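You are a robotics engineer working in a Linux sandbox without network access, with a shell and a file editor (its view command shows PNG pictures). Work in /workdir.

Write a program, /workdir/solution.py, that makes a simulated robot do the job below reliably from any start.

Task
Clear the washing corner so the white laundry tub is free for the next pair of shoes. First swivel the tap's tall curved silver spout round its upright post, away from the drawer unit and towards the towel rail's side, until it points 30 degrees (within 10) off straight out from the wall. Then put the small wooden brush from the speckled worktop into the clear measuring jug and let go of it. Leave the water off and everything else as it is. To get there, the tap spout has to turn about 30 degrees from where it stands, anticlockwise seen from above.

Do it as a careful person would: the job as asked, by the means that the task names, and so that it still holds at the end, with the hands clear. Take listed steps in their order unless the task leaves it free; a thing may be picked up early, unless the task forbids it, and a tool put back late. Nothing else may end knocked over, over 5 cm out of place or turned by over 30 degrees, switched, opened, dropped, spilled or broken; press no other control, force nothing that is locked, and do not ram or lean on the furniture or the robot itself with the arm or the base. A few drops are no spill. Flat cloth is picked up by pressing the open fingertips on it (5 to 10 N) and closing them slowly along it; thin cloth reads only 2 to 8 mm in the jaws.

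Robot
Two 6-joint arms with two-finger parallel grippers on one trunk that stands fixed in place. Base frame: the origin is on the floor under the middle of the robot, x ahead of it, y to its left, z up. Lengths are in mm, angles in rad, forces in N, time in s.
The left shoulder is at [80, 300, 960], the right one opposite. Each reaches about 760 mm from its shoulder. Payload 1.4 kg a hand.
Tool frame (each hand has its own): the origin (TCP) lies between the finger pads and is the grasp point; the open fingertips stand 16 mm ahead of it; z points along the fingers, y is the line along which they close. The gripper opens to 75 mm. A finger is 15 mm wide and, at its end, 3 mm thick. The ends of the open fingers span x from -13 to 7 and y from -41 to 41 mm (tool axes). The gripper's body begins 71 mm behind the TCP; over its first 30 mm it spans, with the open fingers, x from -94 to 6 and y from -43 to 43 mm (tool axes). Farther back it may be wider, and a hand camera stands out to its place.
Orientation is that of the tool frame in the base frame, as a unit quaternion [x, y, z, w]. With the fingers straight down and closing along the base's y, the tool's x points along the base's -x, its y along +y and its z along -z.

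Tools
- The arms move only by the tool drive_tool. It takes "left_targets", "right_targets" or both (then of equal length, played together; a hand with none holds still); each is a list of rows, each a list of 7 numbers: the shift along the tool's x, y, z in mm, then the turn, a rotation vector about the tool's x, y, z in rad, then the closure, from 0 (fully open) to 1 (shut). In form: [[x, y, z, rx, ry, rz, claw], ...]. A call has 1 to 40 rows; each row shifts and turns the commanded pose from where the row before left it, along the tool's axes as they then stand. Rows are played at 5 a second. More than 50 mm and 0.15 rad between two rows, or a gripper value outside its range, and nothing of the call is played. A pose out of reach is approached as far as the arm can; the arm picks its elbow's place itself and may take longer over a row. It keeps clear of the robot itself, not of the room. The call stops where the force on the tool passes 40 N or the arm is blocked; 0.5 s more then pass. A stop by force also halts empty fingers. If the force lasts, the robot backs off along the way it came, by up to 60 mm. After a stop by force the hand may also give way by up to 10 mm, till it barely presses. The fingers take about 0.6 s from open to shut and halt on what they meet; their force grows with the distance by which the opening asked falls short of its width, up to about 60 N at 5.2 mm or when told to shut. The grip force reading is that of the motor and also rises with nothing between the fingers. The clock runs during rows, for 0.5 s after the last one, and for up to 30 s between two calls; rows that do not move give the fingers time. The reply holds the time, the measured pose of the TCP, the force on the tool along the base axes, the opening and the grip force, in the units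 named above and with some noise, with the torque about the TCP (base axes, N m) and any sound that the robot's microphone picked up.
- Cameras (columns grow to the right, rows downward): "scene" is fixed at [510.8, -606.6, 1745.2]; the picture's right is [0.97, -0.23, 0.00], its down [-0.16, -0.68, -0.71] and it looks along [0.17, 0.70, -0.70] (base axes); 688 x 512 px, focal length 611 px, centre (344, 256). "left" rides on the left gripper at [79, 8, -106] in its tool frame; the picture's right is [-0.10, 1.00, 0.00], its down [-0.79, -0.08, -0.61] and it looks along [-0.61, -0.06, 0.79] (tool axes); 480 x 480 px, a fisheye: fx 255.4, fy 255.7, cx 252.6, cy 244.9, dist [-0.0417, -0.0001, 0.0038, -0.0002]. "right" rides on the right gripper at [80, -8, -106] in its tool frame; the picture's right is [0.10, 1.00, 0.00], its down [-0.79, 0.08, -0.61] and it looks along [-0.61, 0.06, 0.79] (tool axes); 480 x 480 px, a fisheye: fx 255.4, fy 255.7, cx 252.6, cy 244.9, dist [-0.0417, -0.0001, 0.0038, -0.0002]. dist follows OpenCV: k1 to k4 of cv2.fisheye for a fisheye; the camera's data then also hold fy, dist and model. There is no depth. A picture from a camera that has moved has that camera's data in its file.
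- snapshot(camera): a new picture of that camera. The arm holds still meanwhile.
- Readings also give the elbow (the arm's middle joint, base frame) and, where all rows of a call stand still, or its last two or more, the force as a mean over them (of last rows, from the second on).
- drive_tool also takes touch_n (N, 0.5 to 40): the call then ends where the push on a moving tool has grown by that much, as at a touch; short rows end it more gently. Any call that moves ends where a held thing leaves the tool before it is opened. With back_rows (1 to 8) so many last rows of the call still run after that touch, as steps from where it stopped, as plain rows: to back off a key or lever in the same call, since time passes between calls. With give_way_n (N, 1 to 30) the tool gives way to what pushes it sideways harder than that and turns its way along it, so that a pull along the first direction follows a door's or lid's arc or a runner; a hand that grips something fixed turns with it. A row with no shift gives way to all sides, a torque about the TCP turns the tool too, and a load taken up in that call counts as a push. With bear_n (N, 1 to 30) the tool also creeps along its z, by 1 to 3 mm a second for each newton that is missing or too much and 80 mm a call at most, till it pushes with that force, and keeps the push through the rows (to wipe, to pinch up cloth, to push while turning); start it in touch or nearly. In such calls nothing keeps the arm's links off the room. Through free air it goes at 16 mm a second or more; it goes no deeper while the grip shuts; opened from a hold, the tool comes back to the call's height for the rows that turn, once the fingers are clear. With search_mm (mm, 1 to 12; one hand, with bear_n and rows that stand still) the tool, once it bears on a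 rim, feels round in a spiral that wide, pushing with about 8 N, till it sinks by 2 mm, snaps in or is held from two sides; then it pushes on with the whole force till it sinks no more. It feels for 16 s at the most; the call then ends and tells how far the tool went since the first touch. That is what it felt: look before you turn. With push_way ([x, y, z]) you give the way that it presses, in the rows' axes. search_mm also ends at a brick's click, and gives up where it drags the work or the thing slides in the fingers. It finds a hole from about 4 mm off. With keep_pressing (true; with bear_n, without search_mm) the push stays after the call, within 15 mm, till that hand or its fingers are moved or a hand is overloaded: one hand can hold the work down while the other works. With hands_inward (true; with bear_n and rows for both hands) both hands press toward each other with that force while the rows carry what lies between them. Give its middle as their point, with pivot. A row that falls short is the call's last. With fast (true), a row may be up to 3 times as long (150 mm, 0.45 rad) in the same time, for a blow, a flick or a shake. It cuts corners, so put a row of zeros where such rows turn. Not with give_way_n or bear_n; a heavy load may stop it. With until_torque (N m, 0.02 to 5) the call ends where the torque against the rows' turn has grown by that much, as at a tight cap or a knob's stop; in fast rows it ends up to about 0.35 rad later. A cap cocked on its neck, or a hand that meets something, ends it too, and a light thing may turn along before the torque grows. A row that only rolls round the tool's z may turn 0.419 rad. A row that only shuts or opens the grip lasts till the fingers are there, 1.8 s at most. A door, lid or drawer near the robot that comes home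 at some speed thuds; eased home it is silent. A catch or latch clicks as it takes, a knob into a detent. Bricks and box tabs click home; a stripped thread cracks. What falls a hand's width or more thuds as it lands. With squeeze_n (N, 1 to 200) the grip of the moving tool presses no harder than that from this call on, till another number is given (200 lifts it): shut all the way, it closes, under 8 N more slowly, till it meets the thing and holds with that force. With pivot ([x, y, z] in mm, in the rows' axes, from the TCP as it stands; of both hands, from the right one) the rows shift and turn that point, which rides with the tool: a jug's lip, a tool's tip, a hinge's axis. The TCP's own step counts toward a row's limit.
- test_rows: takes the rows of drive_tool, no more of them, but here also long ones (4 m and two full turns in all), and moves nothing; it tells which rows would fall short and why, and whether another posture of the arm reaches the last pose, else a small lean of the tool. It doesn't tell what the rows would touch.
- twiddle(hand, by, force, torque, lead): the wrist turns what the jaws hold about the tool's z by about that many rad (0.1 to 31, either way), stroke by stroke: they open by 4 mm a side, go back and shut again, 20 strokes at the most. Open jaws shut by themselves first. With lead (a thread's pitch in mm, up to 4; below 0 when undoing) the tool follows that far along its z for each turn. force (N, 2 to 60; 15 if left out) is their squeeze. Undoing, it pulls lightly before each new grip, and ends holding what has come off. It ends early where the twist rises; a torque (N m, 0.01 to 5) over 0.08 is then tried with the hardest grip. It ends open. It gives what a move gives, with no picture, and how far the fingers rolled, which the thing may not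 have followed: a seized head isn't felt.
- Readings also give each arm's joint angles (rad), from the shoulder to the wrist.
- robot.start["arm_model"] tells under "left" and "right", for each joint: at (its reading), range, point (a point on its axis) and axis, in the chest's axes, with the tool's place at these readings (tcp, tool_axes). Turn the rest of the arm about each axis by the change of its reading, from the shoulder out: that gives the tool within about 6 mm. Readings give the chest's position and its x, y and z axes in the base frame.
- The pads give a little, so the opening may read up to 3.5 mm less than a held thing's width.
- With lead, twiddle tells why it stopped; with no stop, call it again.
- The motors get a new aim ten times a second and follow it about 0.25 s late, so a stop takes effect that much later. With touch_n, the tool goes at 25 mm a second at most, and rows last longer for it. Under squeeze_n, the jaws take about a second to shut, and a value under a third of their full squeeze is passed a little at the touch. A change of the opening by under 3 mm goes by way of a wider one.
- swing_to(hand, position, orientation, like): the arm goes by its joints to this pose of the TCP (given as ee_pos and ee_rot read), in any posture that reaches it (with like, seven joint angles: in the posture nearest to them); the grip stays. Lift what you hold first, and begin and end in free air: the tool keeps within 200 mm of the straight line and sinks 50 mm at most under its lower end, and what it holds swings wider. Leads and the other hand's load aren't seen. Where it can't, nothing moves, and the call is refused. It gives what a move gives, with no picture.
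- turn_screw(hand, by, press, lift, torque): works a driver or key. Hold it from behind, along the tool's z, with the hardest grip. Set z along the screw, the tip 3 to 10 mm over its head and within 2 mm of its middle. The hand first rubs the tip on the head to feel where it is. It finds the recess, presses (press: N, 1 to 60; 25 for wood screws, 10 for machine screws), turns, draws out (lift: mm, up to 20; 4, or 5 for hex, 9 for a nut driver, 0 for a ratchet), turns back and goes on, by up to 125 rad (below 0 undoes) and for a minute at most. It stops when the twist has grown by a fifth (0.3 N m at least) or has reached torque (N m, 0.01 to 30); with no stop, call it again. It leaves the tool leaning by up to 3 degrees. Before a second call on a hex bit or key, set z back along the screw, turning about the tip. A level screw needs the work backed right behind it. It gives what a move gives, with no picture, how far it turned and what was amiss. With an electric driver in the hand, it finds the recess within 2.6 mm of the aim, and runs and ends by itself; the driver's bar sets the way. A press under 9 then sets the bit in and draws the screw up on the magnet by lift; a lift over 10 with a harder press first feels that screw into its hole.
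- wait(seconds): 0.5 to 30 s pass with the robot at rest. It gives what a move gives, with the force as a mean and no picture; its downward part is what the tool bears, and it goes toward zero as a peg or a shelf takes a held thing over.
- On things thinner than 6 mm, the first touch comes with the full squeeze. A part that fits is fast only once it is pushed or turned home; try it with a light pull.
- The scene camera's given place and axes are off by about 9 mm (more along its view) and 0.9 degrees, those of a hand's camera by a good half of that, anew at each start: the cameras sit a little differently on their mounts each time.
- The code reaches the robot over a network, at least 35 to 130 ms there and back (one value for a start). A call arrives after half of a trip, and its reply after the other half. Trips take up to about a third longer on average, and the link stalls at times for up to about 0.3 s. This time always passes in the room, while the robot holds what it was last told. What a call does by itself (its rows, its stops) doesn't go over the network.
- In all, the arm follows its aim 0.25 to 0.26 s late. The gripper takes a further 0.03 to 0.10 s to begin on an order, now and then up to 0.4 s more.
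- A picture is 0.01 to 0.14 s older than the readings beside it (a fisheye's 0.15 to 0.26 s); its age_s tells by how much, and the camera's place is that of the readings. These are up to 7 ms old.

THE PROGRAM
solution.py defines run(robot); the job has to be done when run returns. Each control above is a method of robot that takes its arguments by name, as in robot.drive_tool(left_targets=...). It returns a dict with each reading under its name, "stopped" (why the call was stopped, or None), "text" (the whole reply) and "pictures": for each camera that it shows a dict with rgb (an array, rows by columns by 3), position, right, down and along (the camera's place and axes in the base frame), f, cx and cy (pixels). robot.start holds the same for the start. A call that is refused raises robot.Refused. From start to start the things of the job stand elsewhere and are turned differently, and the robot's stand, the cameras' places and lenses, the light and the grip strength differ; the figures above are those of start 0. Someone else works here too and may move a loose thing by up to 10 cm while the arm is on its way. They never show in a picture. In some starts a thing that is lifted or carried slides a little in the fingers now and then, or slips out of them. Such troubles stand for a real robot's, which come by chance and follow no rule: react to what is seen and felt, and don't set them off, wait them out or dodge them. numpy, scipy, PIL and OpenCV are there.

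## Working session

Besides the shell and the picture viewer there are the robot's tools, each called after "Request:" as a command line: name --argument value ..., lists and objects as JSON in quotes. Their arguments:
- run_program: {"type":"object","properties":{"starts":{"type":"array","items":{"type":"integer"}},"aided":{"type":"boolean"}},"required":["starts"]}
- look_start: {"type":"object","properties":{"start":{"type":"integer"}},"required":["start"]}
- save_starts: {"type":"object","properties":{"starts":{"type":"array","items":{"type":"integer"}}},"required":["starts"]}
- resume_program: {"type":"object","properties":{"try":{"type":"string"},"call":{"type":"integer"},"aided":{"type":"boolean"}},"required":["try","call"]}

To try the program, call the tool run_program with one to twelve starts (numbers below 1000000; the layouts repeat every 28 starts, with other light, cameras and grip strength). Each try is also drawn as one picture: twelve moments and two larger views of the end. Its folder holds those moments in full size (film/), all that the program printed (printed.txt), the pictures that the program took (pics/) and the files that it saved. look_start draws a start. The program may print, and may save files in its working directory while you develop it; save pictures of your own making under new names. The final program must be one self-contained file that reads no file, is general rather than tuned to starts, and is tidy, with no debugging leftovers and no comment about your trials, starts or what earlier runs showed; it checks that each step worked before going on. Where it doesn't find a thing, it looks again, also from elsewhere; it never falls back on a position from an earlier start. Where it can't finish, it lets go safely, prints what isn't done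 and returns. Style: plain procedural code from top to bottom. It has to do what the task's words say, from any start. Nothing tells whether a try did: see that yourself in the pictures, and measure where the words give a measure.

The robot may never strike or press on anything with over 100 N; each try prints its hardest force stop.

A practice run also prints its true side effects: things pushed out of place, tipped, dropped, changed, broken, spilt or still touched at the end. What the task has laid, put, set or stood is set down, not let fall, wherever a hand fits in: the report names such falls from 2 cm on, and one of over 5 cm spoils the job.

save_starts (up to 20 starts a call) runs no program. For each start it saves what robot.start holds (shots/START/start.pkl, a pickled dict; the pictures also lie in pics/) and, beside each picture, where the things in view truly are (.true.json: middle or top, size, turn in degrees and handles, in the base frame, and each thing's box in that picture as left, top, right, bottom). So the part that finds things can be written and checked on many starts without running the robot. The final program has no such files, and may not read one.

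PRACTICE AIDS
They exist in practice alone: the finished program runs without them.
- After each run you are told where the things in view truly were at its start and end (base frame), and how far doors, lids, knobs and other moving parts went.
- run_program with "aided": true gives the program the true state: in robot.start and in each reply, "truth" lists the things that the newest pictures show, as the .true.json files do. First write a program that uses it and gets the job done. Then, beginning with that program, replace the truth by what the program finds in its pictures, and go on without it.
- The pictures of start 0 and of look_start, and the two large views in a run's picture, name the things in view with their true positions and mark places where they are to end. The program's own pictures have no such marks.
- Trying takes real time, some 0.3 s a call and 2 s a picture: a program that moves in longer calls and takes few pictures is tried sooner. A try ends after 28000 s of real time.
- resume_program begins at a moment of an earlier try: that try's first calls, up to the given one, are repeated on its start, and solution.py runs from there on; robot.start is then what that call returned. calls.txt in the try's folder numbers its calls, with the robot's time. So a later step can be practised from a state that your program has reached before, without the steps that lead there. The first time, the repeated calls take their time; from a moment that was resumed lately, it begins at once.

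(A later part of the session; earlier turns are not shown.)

```bash
cd /workdir && wc -l dev/main.py && sed -n 1,330p dev/main.py
```

```text
1026 dev/main.py
"""Swivel the tap's spout, then put the brush into the measuring jug.

The right hand pushes the spout round and then watches the jug from the side.
The left hand takes the brush by one end and lowers it upright into the jug.
Lengths are in mm. Poses are 4 x 4 matrices, in the base frame unless named otherwise.
"""
import cv2
import numpy as np
from scipy.ndimage import distance_transform_edt, map_coordinates
from scipy.optimize import least_squares
from scipy.spatial.transform import Rotation

UP = np.array([0.0, 0.0, 1.0])

# The spout. Heights count from the foot of its post, angles from straight out of the wall.
SPOUT_GOAL = np.radians(30)
SPOUT_SPAN, SPOUT_TUBE, SPOUT_BEND, SPOUT_MOUTH = 190, 11.5, 172, 123
# The jug: radii of foot and rim, height, and how far its handle stands out and up.
JUG_FOOT, JUG_RIM, JUG_HEIGHT, HANDLE_OUT, HANDLE_TOP = 48.5, 59.5, 145, 100, 132
# The brush's corners about its middle, x along it and z towards the bristles.
BRUSH = np.array([[x * i, y * j, z] for i in (-1, 1) for j in (-1, 1) for x, y, z in (
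    (49.1, 8.9, -16.2), (37.9, 16.1, -16.2), (20.7, 17, -16.2), (0, 17, -16.2), (37.4, 12.5, 13.6),
    (49.1, 8.9, 2.6), (37.9, 16.1, 2.6), (20.7, 17, 2.6), (0, 17, 2.6), (12, 12.5, 13.6))])
# The gripper: the point between the fingertips and the wrist (tool frame), its openings, its squeeze in N.
FINGERTIPS, WRIST = np.array([6.0, 0.0, 14.0]), np.array([-43.5, 0.0, -166.0])
WIDE, PICK_OPENING, RELEASE_OPENING, SQUEEZE = 75, 60, 48, 30
# How far each joint stays from its limits when a move is planned, and when it is played (rad).
PLAN_MARGIN = np.array([0.06, 0.06, 0.1, 0.07, 0.06, 0.06])
PLAY_MARGIN = 0.025
# The elbow's lower limit (rad), well short of the stretched arm, whose elbow may bend either way.
LEAST_ELBOW = 0.4


# ---------------------------------------------------------------- geometry

def turn(vector):
    return Rotation.from_rotvec(vector).as_matrix()


def euler(axes, *degrees):
    angles = np.stack(np.broadcast_arrays(*degrees), -1)
    return Rotation.from_euler(axes, angles, degrees=True).as_matrix()


def pose(rotation, position):
    frame = np.zeros(np.broadcast_shapes(np.shape(rotation)[:-2], np.shape(position)[:-1]) + (4, 4))
    frame[..., :3, :3], frame[..., :3, 3], frame[..., 3, 3] = rotation, position, 1
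    return frame


def shifted(frame, by):
    return pose(frame[..., :3, :3], frame[..., :3, 3] + by)


def place(frame, points):
    return points @ np.swapaxes(frame[..., :3, :3], -1, -2) + frame[..., None, :3, 3]


def between(first, last, share):
    """The pose that share of the way from one pose to another."""
    twist = Rotation.from_matrix(last[..., :3, :3] @ np.swapaxes(first[..., :3, :3], -1, -2)).as_rotvec()
    return pose(turn(share * twist) @ first[..., :3, :3], (1 - share) * first[..., :3, 3] + share * last[..., :3, 3])


def level(angle):
    """The level unit vector at this angle from the base's x."""
    return np.stack([np.cos(angle), np.sin(angle), np.zeros_like(angle)], -1)


def bearing(vector):
    return np.arctan2(vector[..., 1], vector[..., 0])


def facing(position, heading, lean):
    """The tool pose whose fingers lean from straight down towards a heading (both in degrees)."""
    return pose(euler('ZY', heading, 180 - lean), position)


def combinations(*values):
    return np.stack(np.meshgrid(*values, indexing='ij'), -1).reshape(-1, len(values)).astype(float)


def steps(half, step):
    return step * np.arange(-(half // step), half // step + 1)


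def finger_points(opening):
    """Points on the finger of the tool's +y side."""
    return np.array([[x, y, 16 - 74 * back] for back in np.linspace(0, 1, 10)
                     for x in (7, -2 - 92 * back) for y in (opening / 2, opening / 2 + 3 + 20 * back)])


def hand_points(opening):
    """Points on the fingers, the gripper's body and the camera, in the tool frame."""
    finger = finger_points(opening)
    body = combinations([7, -44, -94], steps(45, 15), [-60, -75, -90, -130, -170])
    camera = combinations([35, 64, 94], [-22, 0, 22], [-92, -125])
    return np.concatenate([finger, finger * [1, -1, 1], body, camera])


# ---------------------------------------------------------------- the arms

def read_pose(reply, name):
    return pose(Rotation.from_quat(reply[name + '_ee_rot']).as_matrix(), reply[name + '_ee_pos'])


def make_hand(start, name):
    """All that is known of one arm: its model, its aim (joint angles) and its calibration."""
    model = start['arm_model'][name]
    joints = [i for i, (low, high) in enumerate(model['range']) if high > low]
    chest = np.array(start['chest position'])
    axes = np.array(model['axis'])[joints]
    mount = np.linalg.inv(read_pose(start, name)) @ given_camera(start['pictures'][name])
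    hand = {'name': name, 'rest': np.array(model['at'])[joints], 'limits': np.array(model['range'])[joints],
            'points': np.array(model['point'])[joints] + chest,
            'axes': axes / np.linalg.norm(axes, axis=1)[:, None],
            'tool': pose(Rotation.from_matrix(np.transpose(model['tool_axes'])).as_matrix(),
                         model['tcp'] + chest),
            'mount': mount, 'mount shift': None, 'offsets': np.zeros(6), 'sightings': [],
            'claw': 0.0, 'grip': None, 'reply': start}
    hand['aim'] = hand['rest'].copy()
    hand['limits'][2, 0] = LEAST_ELBOW
    hand['rest slopes'] = forward(hand, hand['rest'][None])[1][0]
    note_picture(hand, start['pictures'][name])
    return hand


def forward(hand, angles):
    """For rows of joint angles: the tool poses as they read, and how each joint shifts and turns them."""
    frame = np.tile(np.eye(4), (len(angles), 1, 1))
    points, axes = [], []
    for point, axis, change in zip(hand['points'], hand['axes'], (angles - hand['rest']).T):
        points.append(frame[:, :3, :3] @ point + frame[:, :3, 3])
        axes.append(frame[:, :3, :3] @ axis)
        rotation = turn(change[:, None] * axis)
        frame = frame @ pose(rotation, point - rotation @ point)
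    frame, points, axes = frame @ hand['tool'], np.stack(points, 1), np.stack(axes, 1)
    return frame, np.concatenate([np.cross(axes, frame[:, None, :3, 3] - points), axes], 2)


def truly(hand, frame, slopes):
    """The tool pose with what the joints' offsets add to its reading; at rest they only turn it."""
    shift = hand['offsets'] @ (slopes - hand['rest slopes'])[..., :3]
    return pose(turn(hand['offsets'] @ slopes[..., 3:]) @ frame[..., :3, :3], frame[..., :3, 3] + shift)


def tool_poses(hand, angles):
    return truly(hand, *forward(hand, np.atleast_2d(angles)))


def hand_at(hand, angles, points):
    """Where these points of the tool frame and the wrist's jutting motor are, for rows of joint angles."""
    frames, slopes = forward(hand, angles)
    frames, pitch, yaw = truly(hand, frames, slopes), slopes[:, 3, 3:], slopes[:, 4, 3:]
    wrists = pose(np.stack([yaw, pitch, np.cross(yaw, pitch)], -1), place(frames, WRIST)[:, 0])
    motor = combinations([45, 70, 95], steps(32, 32), [-32, 32])
    return np.concatenate([place(frames, points), place(wrists, motor)], 1)


def tool_pose(hand):
    """Where the tool has got to."""
    return truly(hand, read_pose(hand['reply'], hand['name']), forward(hand, hand['aim'][None])[1][0])


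def solve(hand, targets, margin=PLAN_MARGIN):
    """Joint angles for these tool poses, and which of them are reached."""
    targets = targets.reshape(-1, 4, 4)
    angles = np.tile(hand['rest'], (len(targets), 1))
    for _ in range(40):
        frames, slopes = forward(hand, angles)
        frames = truly(hand, frames, slopes)
        twist = Rotation.from_matrix(targets[:, :3, :3] @ frames[:, :3, :3].transpose(0, 2, 1)).as_rotvec()
        miss = np.concatenate([targets[:, :3, 3] - frames[:, :3, 3], 200 * twist], 1)
        if np.abs(miss).max() < 0.1:
            break
        slopes = slopes * [1, 1, 1, 200, 200, 200]
        change = np.linalg.solve(slopes @ slopes.transpose(0, 2, 1) + 50 * np.eye(6),
                                 slopes @ miss[..., None])[..., 0]
        change /= np.maximum(1, np.abs(change).max(1, keepdims=True) / 0.4)
        angles = np.clip(angles + change, hand['limits'][:, 0] + margin, hand['limits'][:, 1] - margin)
    return angles, np.linalg.norm(miss, axis=1) < 0.7


def outward(hand, position):
    return bearing(position - hand['points'][0])


def leaned_to_reach(hand, target):
    """Joint angles for the pose, with the fingers leaned away from the shoulder as far as it takes."""
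    axis = level(outward(hand, target[:3, 3]) - np.pi / 2)
    leans = turn(np.radians(np.arange(0, 100, 2))[:, None] * axis)
    angles, reached = solve(hand, pose(leans @ target[:3, :3], target[:3, 3]))
    return angles[reached.argmax()]


def opening(hand):
    return hand['reply'][hand['name'] + '_opening']


def drive(robot, hand, path, **options):
    """Play a path of joint angles and come to rest. Tells whether the tool got to its end."""
    name = hand['name']
    frames = forward(hand, np.array([hand['aim'], *path, path[-1]]))[0]
    moves = np.linalg.inv(frames[:-1]) @ frames[1:]
    rows = np.c_[moves[:, :3, 3], Rotation.from_matrix(moves[:, :3, :3]).as_rotvec(),
                 np.full(len(moves), hand['claw'])].tolist()
    for first in range(0, len(rows), 40):
        reply = hand['reply'] = robot.drive_tool(**{name + '_targets': rows[first:first + 40]}, **options)
        if reply['stopped'] or any('out of reach' in key for key in reply):
            print('The', name, 'hand stopped:', reply['stopped'] or 'out of reach')
            hand['aim'] = solve(hand, tool_pose(hand), 0)[0][0]
            return False
    hand['aim'] = path[-1]
    return np.linalg.norm(lag(hand)) < 35


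def joint_path(hand, stops, step):
    """Straight lines in joint angles through the stops, cut into rows of about that many mm."""
    path = []
    for first, last in zip(stops, stops[1:]):
        frames = forward(hand, np.linspace(first, last, 11))[0]
        moves = np.linalg.inv(frames[:-1]) @ frames[1:]
        longest = max(np.linalg.norm(moves[:, :3, 3], axis=1).max(),
                      300 * Rotation.from_matrix(moves[:, :3, :3]).magnitude().max())
        path += list(np.linspace(first, last, int(10 * longest / step) + 2)[1:])


def glide(robot, hand, angles):
    """Go to these joint angles through free air."""
    return drive(robot, hand, joint_path(hand, [hand['aim'], angles], 35))


def move(robot, hand, target, step=12):
    """Go to a nearby pose along a straight line."""
    start = tool_poses(hand, hand['aim'])[0]
    shares = np.linspace(0, 1, int(np.linalg.norm(target[:3, 3] - start[:3, 3]) / 25) + 2)[1:, None]
    stops = solve(hand, between(start, target, shares), PLAY_MARGIN)[0]
    return drive(robot, hand, joint_path(hand, [hand['aim'], *stops], step))


def lag(hand):
    """How far the tool rests behind its aim."""
    return tool_poses(hand, hand['aim'])[0, :3, 3] - tool_pose(hand)[:3, 3]


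def approach(robot, hand, stages):
    """Go slowly through these poses, aiming each so as to make up for the lag after the one before."""
    for stage in stages:
        if np.abs(stage[:3, 3] - tool_pose(hand)[:3, 3]).max() > 1.5:
            if not move(robot, hand, shifted(stage, np.clip(lag(hand), -15, 15)), 8):
                return False
    return True


def set_opening(robot, hand, width):
    """Open the jaws to that width, or with 0 close them on what lies between them."""
    hand['claw'], hand['grip'] = 1 - width / WIDE, None
    return drive(robot, hand, [hand['aim']] * 3, squeeze_n=SQUEEZE)


# ---------------------------------------------------------------- the hand cameras

def given_camera(picture):
    axes = np.transpose([picture['right'], picture['down'], picture['along']])
    return pose(Rotation.from_matrix(axes).as_matrix(), picture['position'])


def lens(view, angle):
    return 1 + np.polyval([*view['dist'][::-1], 0], angle ** 2)


def project(view, points):
    local = (points - view['camera'][:3, 3]) @ view['camera'][:3, :3]
    radius = np.hypot(local[..., :1], local[..., 1:2]) + 1e-9
    angle = np.minimum(np.arctan2(radius, local[..., 2:]), 1.7)
    return local[..., :2] / radius * angle * lens(view, angle) * [view['f'], view['fy']] + [view['cx'], view['cy']]


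def rays(view, pixels):
    flat = (pixels - [view['cx'], view['cy']]) / [view['f'], view['fy']]
    radius = angle = np.linalg.norm(flat, axis=-1, keepdims=True) + 1e-9
    for _ in range(8):
        angle = radius / lens(view, angle)
    return np.concatenate([flat / radius * np.sin(angle), np.cos(angle)], -1) @ view['camera'][:3, :3].T


def sample(view, image, points):
    """The image's values where these points show; nan outside it."""
    pixels = project(view, points)
    return map_coordinates(image, [pixels[..., 1], pixels[..., 0]], order=1, cval=np.nan)


def grown(mask, size):
    return cv2.dilate(mask.astype(np.uint8), np.ones((size, size), np.uint8)) > 0


def opened(mask, size):
    return cv2.morphologyEx(mask.astype(np.uint8), cv2.MORPH_OPEN, np.ones((size, size), np.uint8)) > 0


def locate_view(hand, view):
    """Give the view its calibrated camera pose, and mark what the hand and the lens's edge hide."""
    calibrated = hand['mount shift'] is not None
    view['tool'] = truly(hand, view['read'], view['slopes'])
    view['camera'] = view['tool'] @ shifted(hand['mount'], hand['mount shift'] if calibrated else 0)
    hidden = np.zeros(view['rgb'].shape[:2], np.uint8)
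    finger = finger_points(view['opening'])
    for part in (finger, finger * [1, -1, 1], combinations([10], steps(50, 25), [-58, -95, -150])):
        outline = cv2.convexHull(project(view, place(view['tool'], part)).astype(np.int32))
        cv2.fillConvexPoly(hidden, outline, 1)
    black = cv2.blur(view['rgb'].max(2), (5, 5)) < 14
    rows, columns = np.indices(hidden.shape)
    black &= np.hypot(columns - view['cx'], rows - view['cy']) > 0.8 * view['f']
    black[[0, -1]] = black[:, [0, -1]] = True
    view['hidden'] = grown(hidden, 9 if calibrated else 31) | grown(black, 9)


def room_twist(view):
    """The turn that lines the picture's straight edges up with the room's axes, and its weight."""
    grey = cv2.cvtColor(view['rgb'], cv2.COLOR_RGB2GRAY)
    grey = np.clip(grey * (170 / np.percentile(grey, 70)), 0, 255).astype(np.uint8)
    lines = cv2.createLineSegmentDetector(cv2.LSD_REFINE_STD, 0.8, 0.6, 1.0).detect(grey)[0].reshape(-1, 2, 2)
    lengths = np.linalg.norm(lines[:, 0] - lines[:, 1], axis=1)
    middles = np.clip(lines.mean(1).astype(int), 0, len(grey) - 1)
    keep = (lengths > 14) & ~grown(view['hidden'], 5)[middles[:, 1], middles[:, 0]]
    ends, lengths = rays(view, lines[keep]), lengths[keep]
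    normals, middles = np.cross(ends[:, 0], ends[:, 1]), ends.mean(1)
    normals /= np.linalg.norm(normals, axis=1)[:, None]
    spread = np.hypot(0.5 / lengths, 0.008)
```

```bash
cd /workdir && sed -n 330,700p dev/main.py
```

```text
    spread = np.hypot(0.5 / lengths, 0.008)

    def slants(twist):
        axes = np.swapaxes(turn(twist), -1, -2)
        return normals @ axes / np.sqrt(np.maximum(1 - (middles @ axes) ** 2, 0.05))

    twists = np.radians(combinations(*[steps(8, 1)] * 3))
    votes = np.exp(-0.5 * (np.abs(slants(twists)).min(2) / np.hypot(spread, 0.012)) ** 2) @ lengths
    twist = twists[(votes - 4000 * (twists ** 2).sum(1)).argmax()]
    for _ in range(8):
        nearest = np.arange(len(lengths)), np.abs(slants(twist)).argmin(1)
        miss = slants(twist)[nearest]
        slopes = np.stack([(slants(twist + 1e-4 * axis)[nearest] - miss) / 1e-4 for axis in np.eye(3)], 1)
        weights = 1 / (spread * (1 + (miss / spread / 1.5) ** 2)) ** 2
        normal = slopes.T @ (slopes * weights[:, None]) + 200 * np.eye(3)
        twist = twist - np.linalg.solve(normal, slopes.T @ (weights * miss) + 200 * twist)
    return twist, np.linalg.inv(np.linalg.inv(normal) + np.radians(0.5) ** 2 * np.eye(3))


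def note_picture(hand, picture):
    """Make a view of a picture, and learn from its straight edges how far the joints read off."""
    view = dict(picture, opening=opening(hand), slopes=forward(hand, hand['aim'][None])[1][0],
                read=given_camera(picture) @ np.linalg.inv(hand['mount']))
    locate_view(hand, view)
    twist, weight = room_twist(view)
    axes = view['slopes'][:, 3:]
    hand['sightings'].append((axes, twist + hand['offsets'] @ axes, weight))
    for _ in range(6):
        normal, total = np.diag(np.radians([0.7, 0.7, 0.7, 2.5, 2.5, 2.5]) ** -2), np.zeros(6)
        for axes, twist, weight in hand['sightings']:
            miss = twist - hand['offsets'] @ axes
            pull = axes @ weight / (1 + miss @ weight @ miss / 6)
            normal, total = normal + pull @ axes.T, total + pull @ twist
        hand['offsets'] = np.linalg.solve(normal, total)
    locate_view(hand, view)
    return view


def look(robot, hand):
    return note_picture(hand, robot.snapshot(camera=hand['name'])['pictures'][hand['name']])


def look_round(robot, hand, targets):
    """Views from these poses in free air."""
    views = []
    for target in targets:
        glide(robot, hand, leaned_to_reach(hand, target))
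        views.append(look(robot, hand))
    for view in views:
        locate_view(hand, view)
    return views


def mount_shift(view):
    """How far the camera sits off its given place, from where the open fingertips show; None if unclear."""
    grey = cv2.cvtColor(view['rgb'], cv2.COLOR_RGB2GRAY)
    tips = []
    for side in (-39, 39):
        left, top = project(view, place(view['tool'], FINGERTIPS + [0, side, 0]))[0].astype(int) - 28
        patch = cv2.resize(grey[top:top + 64, left:left + 56], None, fx=4, fy=4, interpolation=cv2.INTER_CUBIC)
        _, labels = cv2.connectedComponents((patch < np.percentile(patch, [4, 70]).mean()).astype(np.uint8))
        rows, columns = np.nonzero(labels == 1 + np.bincount(labels[-1], minlength=2)[1:].argmax())
        if not len(rows) or rows.min() == 0:
            return None
        apex = np.array([columns[rows <= rows.min() + 6].mean(), rows.min()])
        tips.append([left, top] + (apex + 0.5) / 4 - 0.5)
    ways = rays(view, np.array(tips)) @ view['tool'][:3, :3]
    ranges, misfit = np.linalg.lstsq(np.c_[-ways[0], ways[1]], [0, 78, 0], rcond=None)[:2]
    camera = (np.linalg.inv(view['tool']) @ view['camera'])[:3, 3]
    shift = FINGERTIPS - camera - ranges @ ways / 2
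    return shift if misfit[0] < 3 ** 2 and np.linalg.norm(shift) < 25 else None


def calibrate_camera(robot, hand):
    """Find the camera's place on the hand from a picture of the fingertips against the bare wall."""
    for heading, lean in ((0, 80), (-20, 90), (20, 100)):
        view = look_round(robot, hand, [facing(hand['points'][1] + [400, 0, 200], heading, lean)])[0]
        hand['mount shift'] = mount_shift(view)
        if hand['mount shift'] is not None:
            return


def colours(view):
    """How green and how yellow each pixel is against the picture's own cast, and the smoothed picture."""
    rgb = cv2.GaussianBlur(view['rgb'].astype(np.float32), (0, 0), 1.0) + 3
    red, green, blue = np.log(rgb).transpose(2, 0, 1)
    plain = (rgb.min(2) > 50) & (rgb.max(2) < 252)
    greenness, yellowness = green - red, (red + green) / 2 - blue
    return greenness - np.median(greenness[plain]), yellowness - np.median(yellowness[plain]), rgb, plain


# ---------------------------------------------------------------- the spout

def glitter(view):
    """The strong edges, in which chrome is rich and the wall is poor."""
    grey = cv2.GaussianBlur(view['rgb'].astype(np.float32).mean(2), (0, 0), 0.8)
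    wall = cv2.medianBlur(grey.astype(np.uint8), 41) + 20.0
    edges = np.hypot(cv2.Sobel(grey, -1, 1, 0), cv2.Sobel(grey, -1, 0, 1)) / 8 / wall
    return np.where(view['hidden'], np.nan, np.clip((edges - 0.008) / 0.03, 0, 1))


def spout_match(view, edges, spouts, gap):
    """How well spouts (rows of the post's x, y, z and the angle) cover the edges."""
    bend, half = np.linspace(0, np.pi, 16), SPOUT_SPAN / 2
    out = np.r_[np.zeros(9), half - half * np.cos(bend), np.full(5, SPOUT_SPAN)]
    up = np.r_[np.linspace(10, SPOUT_BEND, 10)[:-1], SPOUT_BEND + half * np.sin(bend),
               np.linspace(SPOUT_BEND, SPOUT_MOUTH + 3, 6)[1:]]
    line = spouts[:, None, :3] - out[:, None] * level(spouts[:, 3:]) + up[:, None] * UP
    across = np.cross(np.gradient(line, axis=1), line - view['camera'][:3, 3])
    across /= np.linalg.norm(across, axis=2, keepdims=True) + 1e-9
    score = 0
    for side in (-across, across):
        inside = sample(view, edges, line + side * (SPOUT_TUBE - 0.4 * gap))
        score = score + np.nan_to_num(inside - sample(view, edges, line + side * (SPOUT_TUBE + gap))).mean(1) / 2
    mouth = sample(view, edges, line[:, -1] + 0.4 * gap * UP) - sample(view, edges, line[:, -1] - (gap + 13) * UP)
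    return score + 0.05 * np.nan_to_num(mouth)


def find_spout(views, guesses):
    """The spout that matches best, starting from the best of the guesses; None if none does."""
    edges = [glitter(view) for view in views]

    def best(spouts, gap):
        scores = np.mean([spout_match(view, image, spouts, gap) for view, image in zip(views, edges)], 0)
        return spouts[scores.argmax()], scores.max()

    spout, score = best(guesses, 16)
    nearby = combinations(*[steps(2, 1)] * 4) / [1, 1, 1, SPOUT_SPAN]
    for step, gap in ((8, 10), (8, 10), (4, 7), (4, 7), (2, 5), (2, 5), (1, 4)):
        spout, score = best(spout + step * nearby, gap)
    return spout if score > 0.25 else None


def search_spout(robot, hand):
    """Look for the spout ahead of the arm, from two sides and if need be from two more."""
    x, y, z = hand['points'][1]
    guesses = combinations(x + np.arange(700, 1050, 25), y + steps(240, 15), z + steps(60, 30),
                           np.radians(np.arange(-30, 76, 15)))
    for places in (((520, 120, -15), (520, -150, 15)), ((560, -20, -5), (500, -230, 30))):
        views = look_round(robot, hand, [facing([x + ahead, y + aside, z + 130], heading, 80)
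                                         for ahead, aside, heading in places])
        spout = find_spout(views, guesses)
        if spout is not None:
            return spout, views
    return None, []


def push_pose(hand, spout, angle, aside):
    """The tool pose with the nozzle, at that angle of the spout, between the open fingers."""
    nozzle = spout[:3] - SPOUT_SPAN * level(angle) + (SPOUT_MOUTH + 34) * UP
    heading = np.degrees(outward(hand, nozzle) - aside / np.linalg.norm((nozzle - hand['points'][0])[:2]))
    frame = facing(nozzle, heading, 108)
    targets = shifted(frame, -combinations([-3], [aside], np.arange(6, 60, 2)) @ frame[:3, :3].T)
    return targets[solve(hand, targets, 0.05)[1].argmax()]


def push_spout(robot, hand, spout, views):
    """Straddle the nozzle and push it round to the goal with the side of one finger."""
    back = np.array([0, 0, -70])
    ready = push_pose(hand, spout, spout[3], 0) @ pose(np.eye(3), back)
    glide(robot, hand, leaned_to_reach(hand, ready))
    spout = find_spout(views + [look(robot, hand)], spout[None])
    if spout is None:
        return
    target = push_pose(hand, spout, spout[3], 0)
    aside = np.sign(SPOUT_GOAL - spout[3]) * (WIDE / 2 - SPOUT_TUBE - 2)
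    if move(robot, hand, target):
        for share in (0, 0.35, 0.7, 0.9, 1, 1):
            target = push_pose(hand, spout, spout[3] + share * (SPOUT_GOAL - spout[3]), aside)
            trailing = np.clip(lag(hand) @ target[:3, 1], -20, 20)
            if not move(robot, hand, shifted(target, trailing * target[:3, 1]), 6):
                break
        target = tool_pose(hand) @ pose(np.eye(3), [0, 0.8 * aside, -10])
        move(robot, hand, target)
    move(robot, hand, target @ pose(np.eye(3), back), 20)


def swivel_spout(robot, hand):
    """Turn the spout till the pictures show it at the goal. Tells whether they do."""
    for pushes in range(4):
        spout, views = search_spout(robot, hand)
        if spout is None:
            print('The spout is not to be seen.')
            return False
        miss = abs(np.degrees(spout[3] - SPOUT_GOAL))
        print(f'The spout stands at {np.degrees(spout[3]):.0f} degrees.')
        if miss < 5 or pushes == 3:
            return miss < 8
        push_spout(robot, hand, spout, views)


# ---------------------------------------------------------------- finding the jug

def jug_radius(height):
    return JUG_FOOT + (JUG_RIM - JUG_FOOT) * np.clip(height / JUG_HEIGHT, 0, 1)


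def tint(view):
    """The faint green that the clear jug adds; nan where the picture is dark or coloured."""
    greenness, yellowness, rgb, _ = colours(view)
    spoilt = (rgb.min(2) < 45) | (rgb.max(2) > 256) | (np.abs(yellowness) > 0.12) | (greenness > 0.12)
    smooth = cv2.medianBlur(np.clip(128 + 1000 * greenness, 0, 255).astype(np.uint8), 5)
    return np.where(grown(opened(spoilt, 3), 7) | view['hidden'], np.nan, smooth - 128.0)


def jug_match(view, feet, gaps):
    """How much greener the picture is just inside the outlines of jugs on these feet than outside."""
    if 'tint' not in view:
        view['tint'] = tint(view)
    way = view['camera'][:3, 3] - feet
    seen_radius = JUG_FOOT + (JUG_RIM - JUG_FOOT) * way[:, 2:] / JUG_HEIGHT
    side = np.arccos(np.clip(seen_radius / np.hypot(way[:, :1], way[:, 1:2]), 0, 1))
    share, one = np.linspace(0.05, 0.95, 12), np.ones(12)
    ways = level(bearing(way)[:, None] + np.concatenate(
        [side * one, -side * one, side * (2 * share - 1), side + 2 * (np.pi - side) * share], 1))
    heights = JUG_HEIGHT * np.r_[share, share, 0 * one, one][:, None]
    outline = feet[:, None] + jug_radius(heights) * ways + heights * UP
    out = ways + 0.7 * np.r_[0 * one, 0 * one, -one, one][:, None] * UP
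    rises = [sample(view, view['tint'], outline - gap * out) - sample(view, view['tint'], outline + gap * out)
             for gap in gaps]
    return np.nan_to_num(np.clip(rises, -25, 25)).mean((0, 2))


def find_jug(views, near, reach):
    """The middle of the jug's foot, within reach of a place on the worktop, and how clearly it shows."""
    foot = near
    for half, step, rise, gaps in ((reach, 8, 0, (6, 12)), (12, 3, 6, (3, 5, 8)), (3, 1, 2, (2, 3, 4, 6))):
        feet = foot + combinations(steps(half, step), steps(half, step), steps(rise, step))
        scores = np.mean([jug_match(view, feet, gaps) for view in views], 0)
        scores -= 0.015 * (feet[:, 2] - near[2]) ** 2
        foot = feet[scores.argmax()]
    return foot, scores.max()


def find_handle(views, foot):
    """The angle at which the jug's handle stands out: where an upright green ridge shows."""
    angles = np.radians(np.arange(0, 360, 4))
    bars = foot + (HANDLE_OUT - 7) * level(angles)[:, None] + np.linspace(40, 120, 9)[:, None] * UP
    votes = 0
    for view in views:
        aside = 16 * level(bearing(bars - view['camera'][:3, 3]) + np.pi / 2)
        middle, one, other = (sample(view, view['tint'], bars + by) for by in (0, aside, -aside))
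        votes = votes + np.nan_to_num(np.clip(middle - np.maximum(one, other), -20, 20)).mean(1)
    return angles[votes.argmax()]


def watch_jug(robot, hand, room):
    """Bring the free hand's camera round to the jug's side and keep a picture of how the jug stands."""
    foot = room['jug']
    position = np.array([min(foot[0], 640), room['side'] - 200, foot[2] + 260])
    room['watched'] = look_round(robot, hand, [facing(position, np.degrees(bearing(foot - position)), 45)])[0]


def jug_moved(robot, hand, room):
    """Tells whether a broad part of the jug's place looks different now. Each alarm makes it less touchy."""
    views = room['watched'], look(robot, hand)
    locate_view(hand, views[0])
    across = level(bearing(room['jug'] - views[0]['camera'][:3, 3]) + np.pi / 2)
    screen = room['jug'] + steps(70, 2)[:, None, None] * across + np.arange(-40, 150, 2)[:, None] * UP
    before, now = (sample(view, tint(view), screen) for view in views)
    if (opened(now > before + 10, 5) | opened(now < before - 10, 5)).mean() < room['alarm']:
        return False
    print('The jug may have been moved.')
    room['alarm'] *= 1.5
    return True


# ---------------------------------------------------------------- finding the brush

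def brush_patch(view):
    """The biggest warm-coloured patch of the picture, which also shows through the jug, or None."""
    greenness, yellowness, rgb, _ = colours(view)
    warmth = cv2.blur(np.where(rgb.min(2) > 12, yellowness - greenness, 0), (5, 5))
    warm = opened((warmth > 0.13) & (rgb.max(2) > 45), 5)
    count, labels = cv2.connectedComponents(warm.astype(np.uint8))
    weights = np.bincount(labels[warm], warmth[warm] - 0.1, count)
    return labels == weights.argmax() if weights.max() > 20 else None


def brush_outline(view):
    """Points on the part of the brush's outline that nothing hides, or None."""
    patch = brush_patch(view)
    if patch is None:
        return None
    greenness, yellowness, rgb, plain = colours(view)
    yellow = rgb[..., :2].mean(2)
    excess = yellow - np.median((yellow / rgb[..., 2])[plain]) * rgb[..., 2]
    brown = (yellowness > 0.21) & (greenness < 0.05) & (excess > 0.025 * np.median(rgb[plain]))
    brown = opened(~opened(~brown, 3), 3)
    if (brown & patch).sum() < 100:
        return None
    _, labels = cv2.connectedComponents(brown.astype(np.uint8))
    pixels = np.argwhere(labels == np.bincount(labels[brown & patch]).argmax())[:, ::-1]
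    rim = cv2.polylines(np.zeros(brown.shape, np.uint8), [cv2.convexHull(pixels.astype(np.int32))], True, 1)
    outline = np.argwhere((rim > 0) & ~view['hidden'])[:, ::-1]
    return outline[::len(outline) // 120 * 2 + 1] if len(outline) > 30 else None


def outline_miss(view, outline, brush):
    """How far each point of the outline lies outside the picture of a brush in that pose (pixels)."""
    corners = project(view, place(brush, BRUSH))
    corners = corners[cv2.convexHull(corners.astype(np.float32), returnPoints=False)[:, 0]]
    edges = np.roll(corners, -1, 0) - corners
    normals = edges[:, ::-1] * [1, -1] / np.linalg.norm(edges, axis=1)[:, None]
    return (outline @ normals.T - (corners * normals).sum(1)).max(1) + 0.5


def fit_brush(sights, guess, axes, spread):
    """The brush's pose that fits the (view, outline) pairs best, and what misfit is left.

    It may shift and turn from the guess along and about the axes by about spread (mm, degrees).
    """
    def changed(change):
        change = change * spread
        rotation = turn(axes @ np.radians(change[3:]))
        return pose(rotation @ guess[:3, :3], guess[:3, 3] + axes @ change[:3])

    def misses(change):
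        return np.concatenate([outline_miss(view, outline, changed(change)) for view, outline in sights]
                              + [2 * change])

    fit = least_squares(misses, np.zeros(6), loss='soft_l1', max_nfev=40)
    return changed(fit.x), fit.cost / len(fit.fun)


def find_lying_brush(views, top, doubt):
    """The pose of the brush on a worktop of about that height, whichever side is up, or None."""
    sights = [(view, outline) for view, outline in zip(views, map(brush_outline, views)) if outline is not None]
    if not sights:
        return None
    view, outline = max(sights, key=lambda sight: len(sight[1]))
    ways = rays(view, outline)
    flat = view['camera'][:3, 3] + ways * (top + 16 - view['camera'][2, 3]) / ways[:, 2:]
    yaw = np.degrees(bearing(np.linalg.svd(flat - flat.mean(0))[2][0]))
    fits = [fit_brush(sights, pose(euler('ZX', yaw, roll), flat.mean(0)), np.eye(3), [40, 40, doubt, 1, 1, 40])
            for roll in (0, 90, 180, 270)]
    return fits[np.argmin([misfit for _, misfit in fits] * np.array([0.7, 1, 1, 1]))][0]


def confirm_brush(view, brush):
    """The lying brush's pose refined from close by, or None if it no longer lies there."""
    outline = brush_outline(view)
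    if outline is not None:
        latest, misfit = fit_brush([(view, outline)], brush, np.eye(3), [8, 8, 3, 1, 1, 5])
        if misfit < 1.5 and np.abs(place(latest, BRUSH) - place(brush, BRUSH)).max() < 12:
            return latest
    print('The brush has been moved.')
    return None


def brush_middle(views):
    """Where the lines of sight to the brush meet, or None if fewer than two views show it."""
    planes, eyes = [], []
    for view, patch in zip(views, map(brush_patch, views)):
        if patch is not None:
            way = rays(view, np.array(cv2.minAreaRect(np.argwhere(patch)[:, ::-1].astype(np.int32))[0]))
            weight = 0.05 if (patch & view['hidden']).any() else 1
            planes.append(weight * (np.eye(3) - np.outer(way, way)))
            eyes.append(planes[-1] @ view['camera'][:3, 3])
    return np.linalg.solve(sum(planes), sum(eyes)) if len(eyes) > 1 else None


def check_grip(hand, view):
    """Tells whether the brush is still in the jaws. If it has slid, measures anew how it sits (tool frame)."""
    outline = brush_outline(view)
    if not 20 < opening(hand) < 42 or outline is None:
        print('The brush is not in the jaws.')
        hand['grip'] = None
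        return False
    brush = view['tool'] @ hand['grip']
    if np.percentile(np.abs(outline_miss(view, outline, brush)), 90) > 4.5:
```

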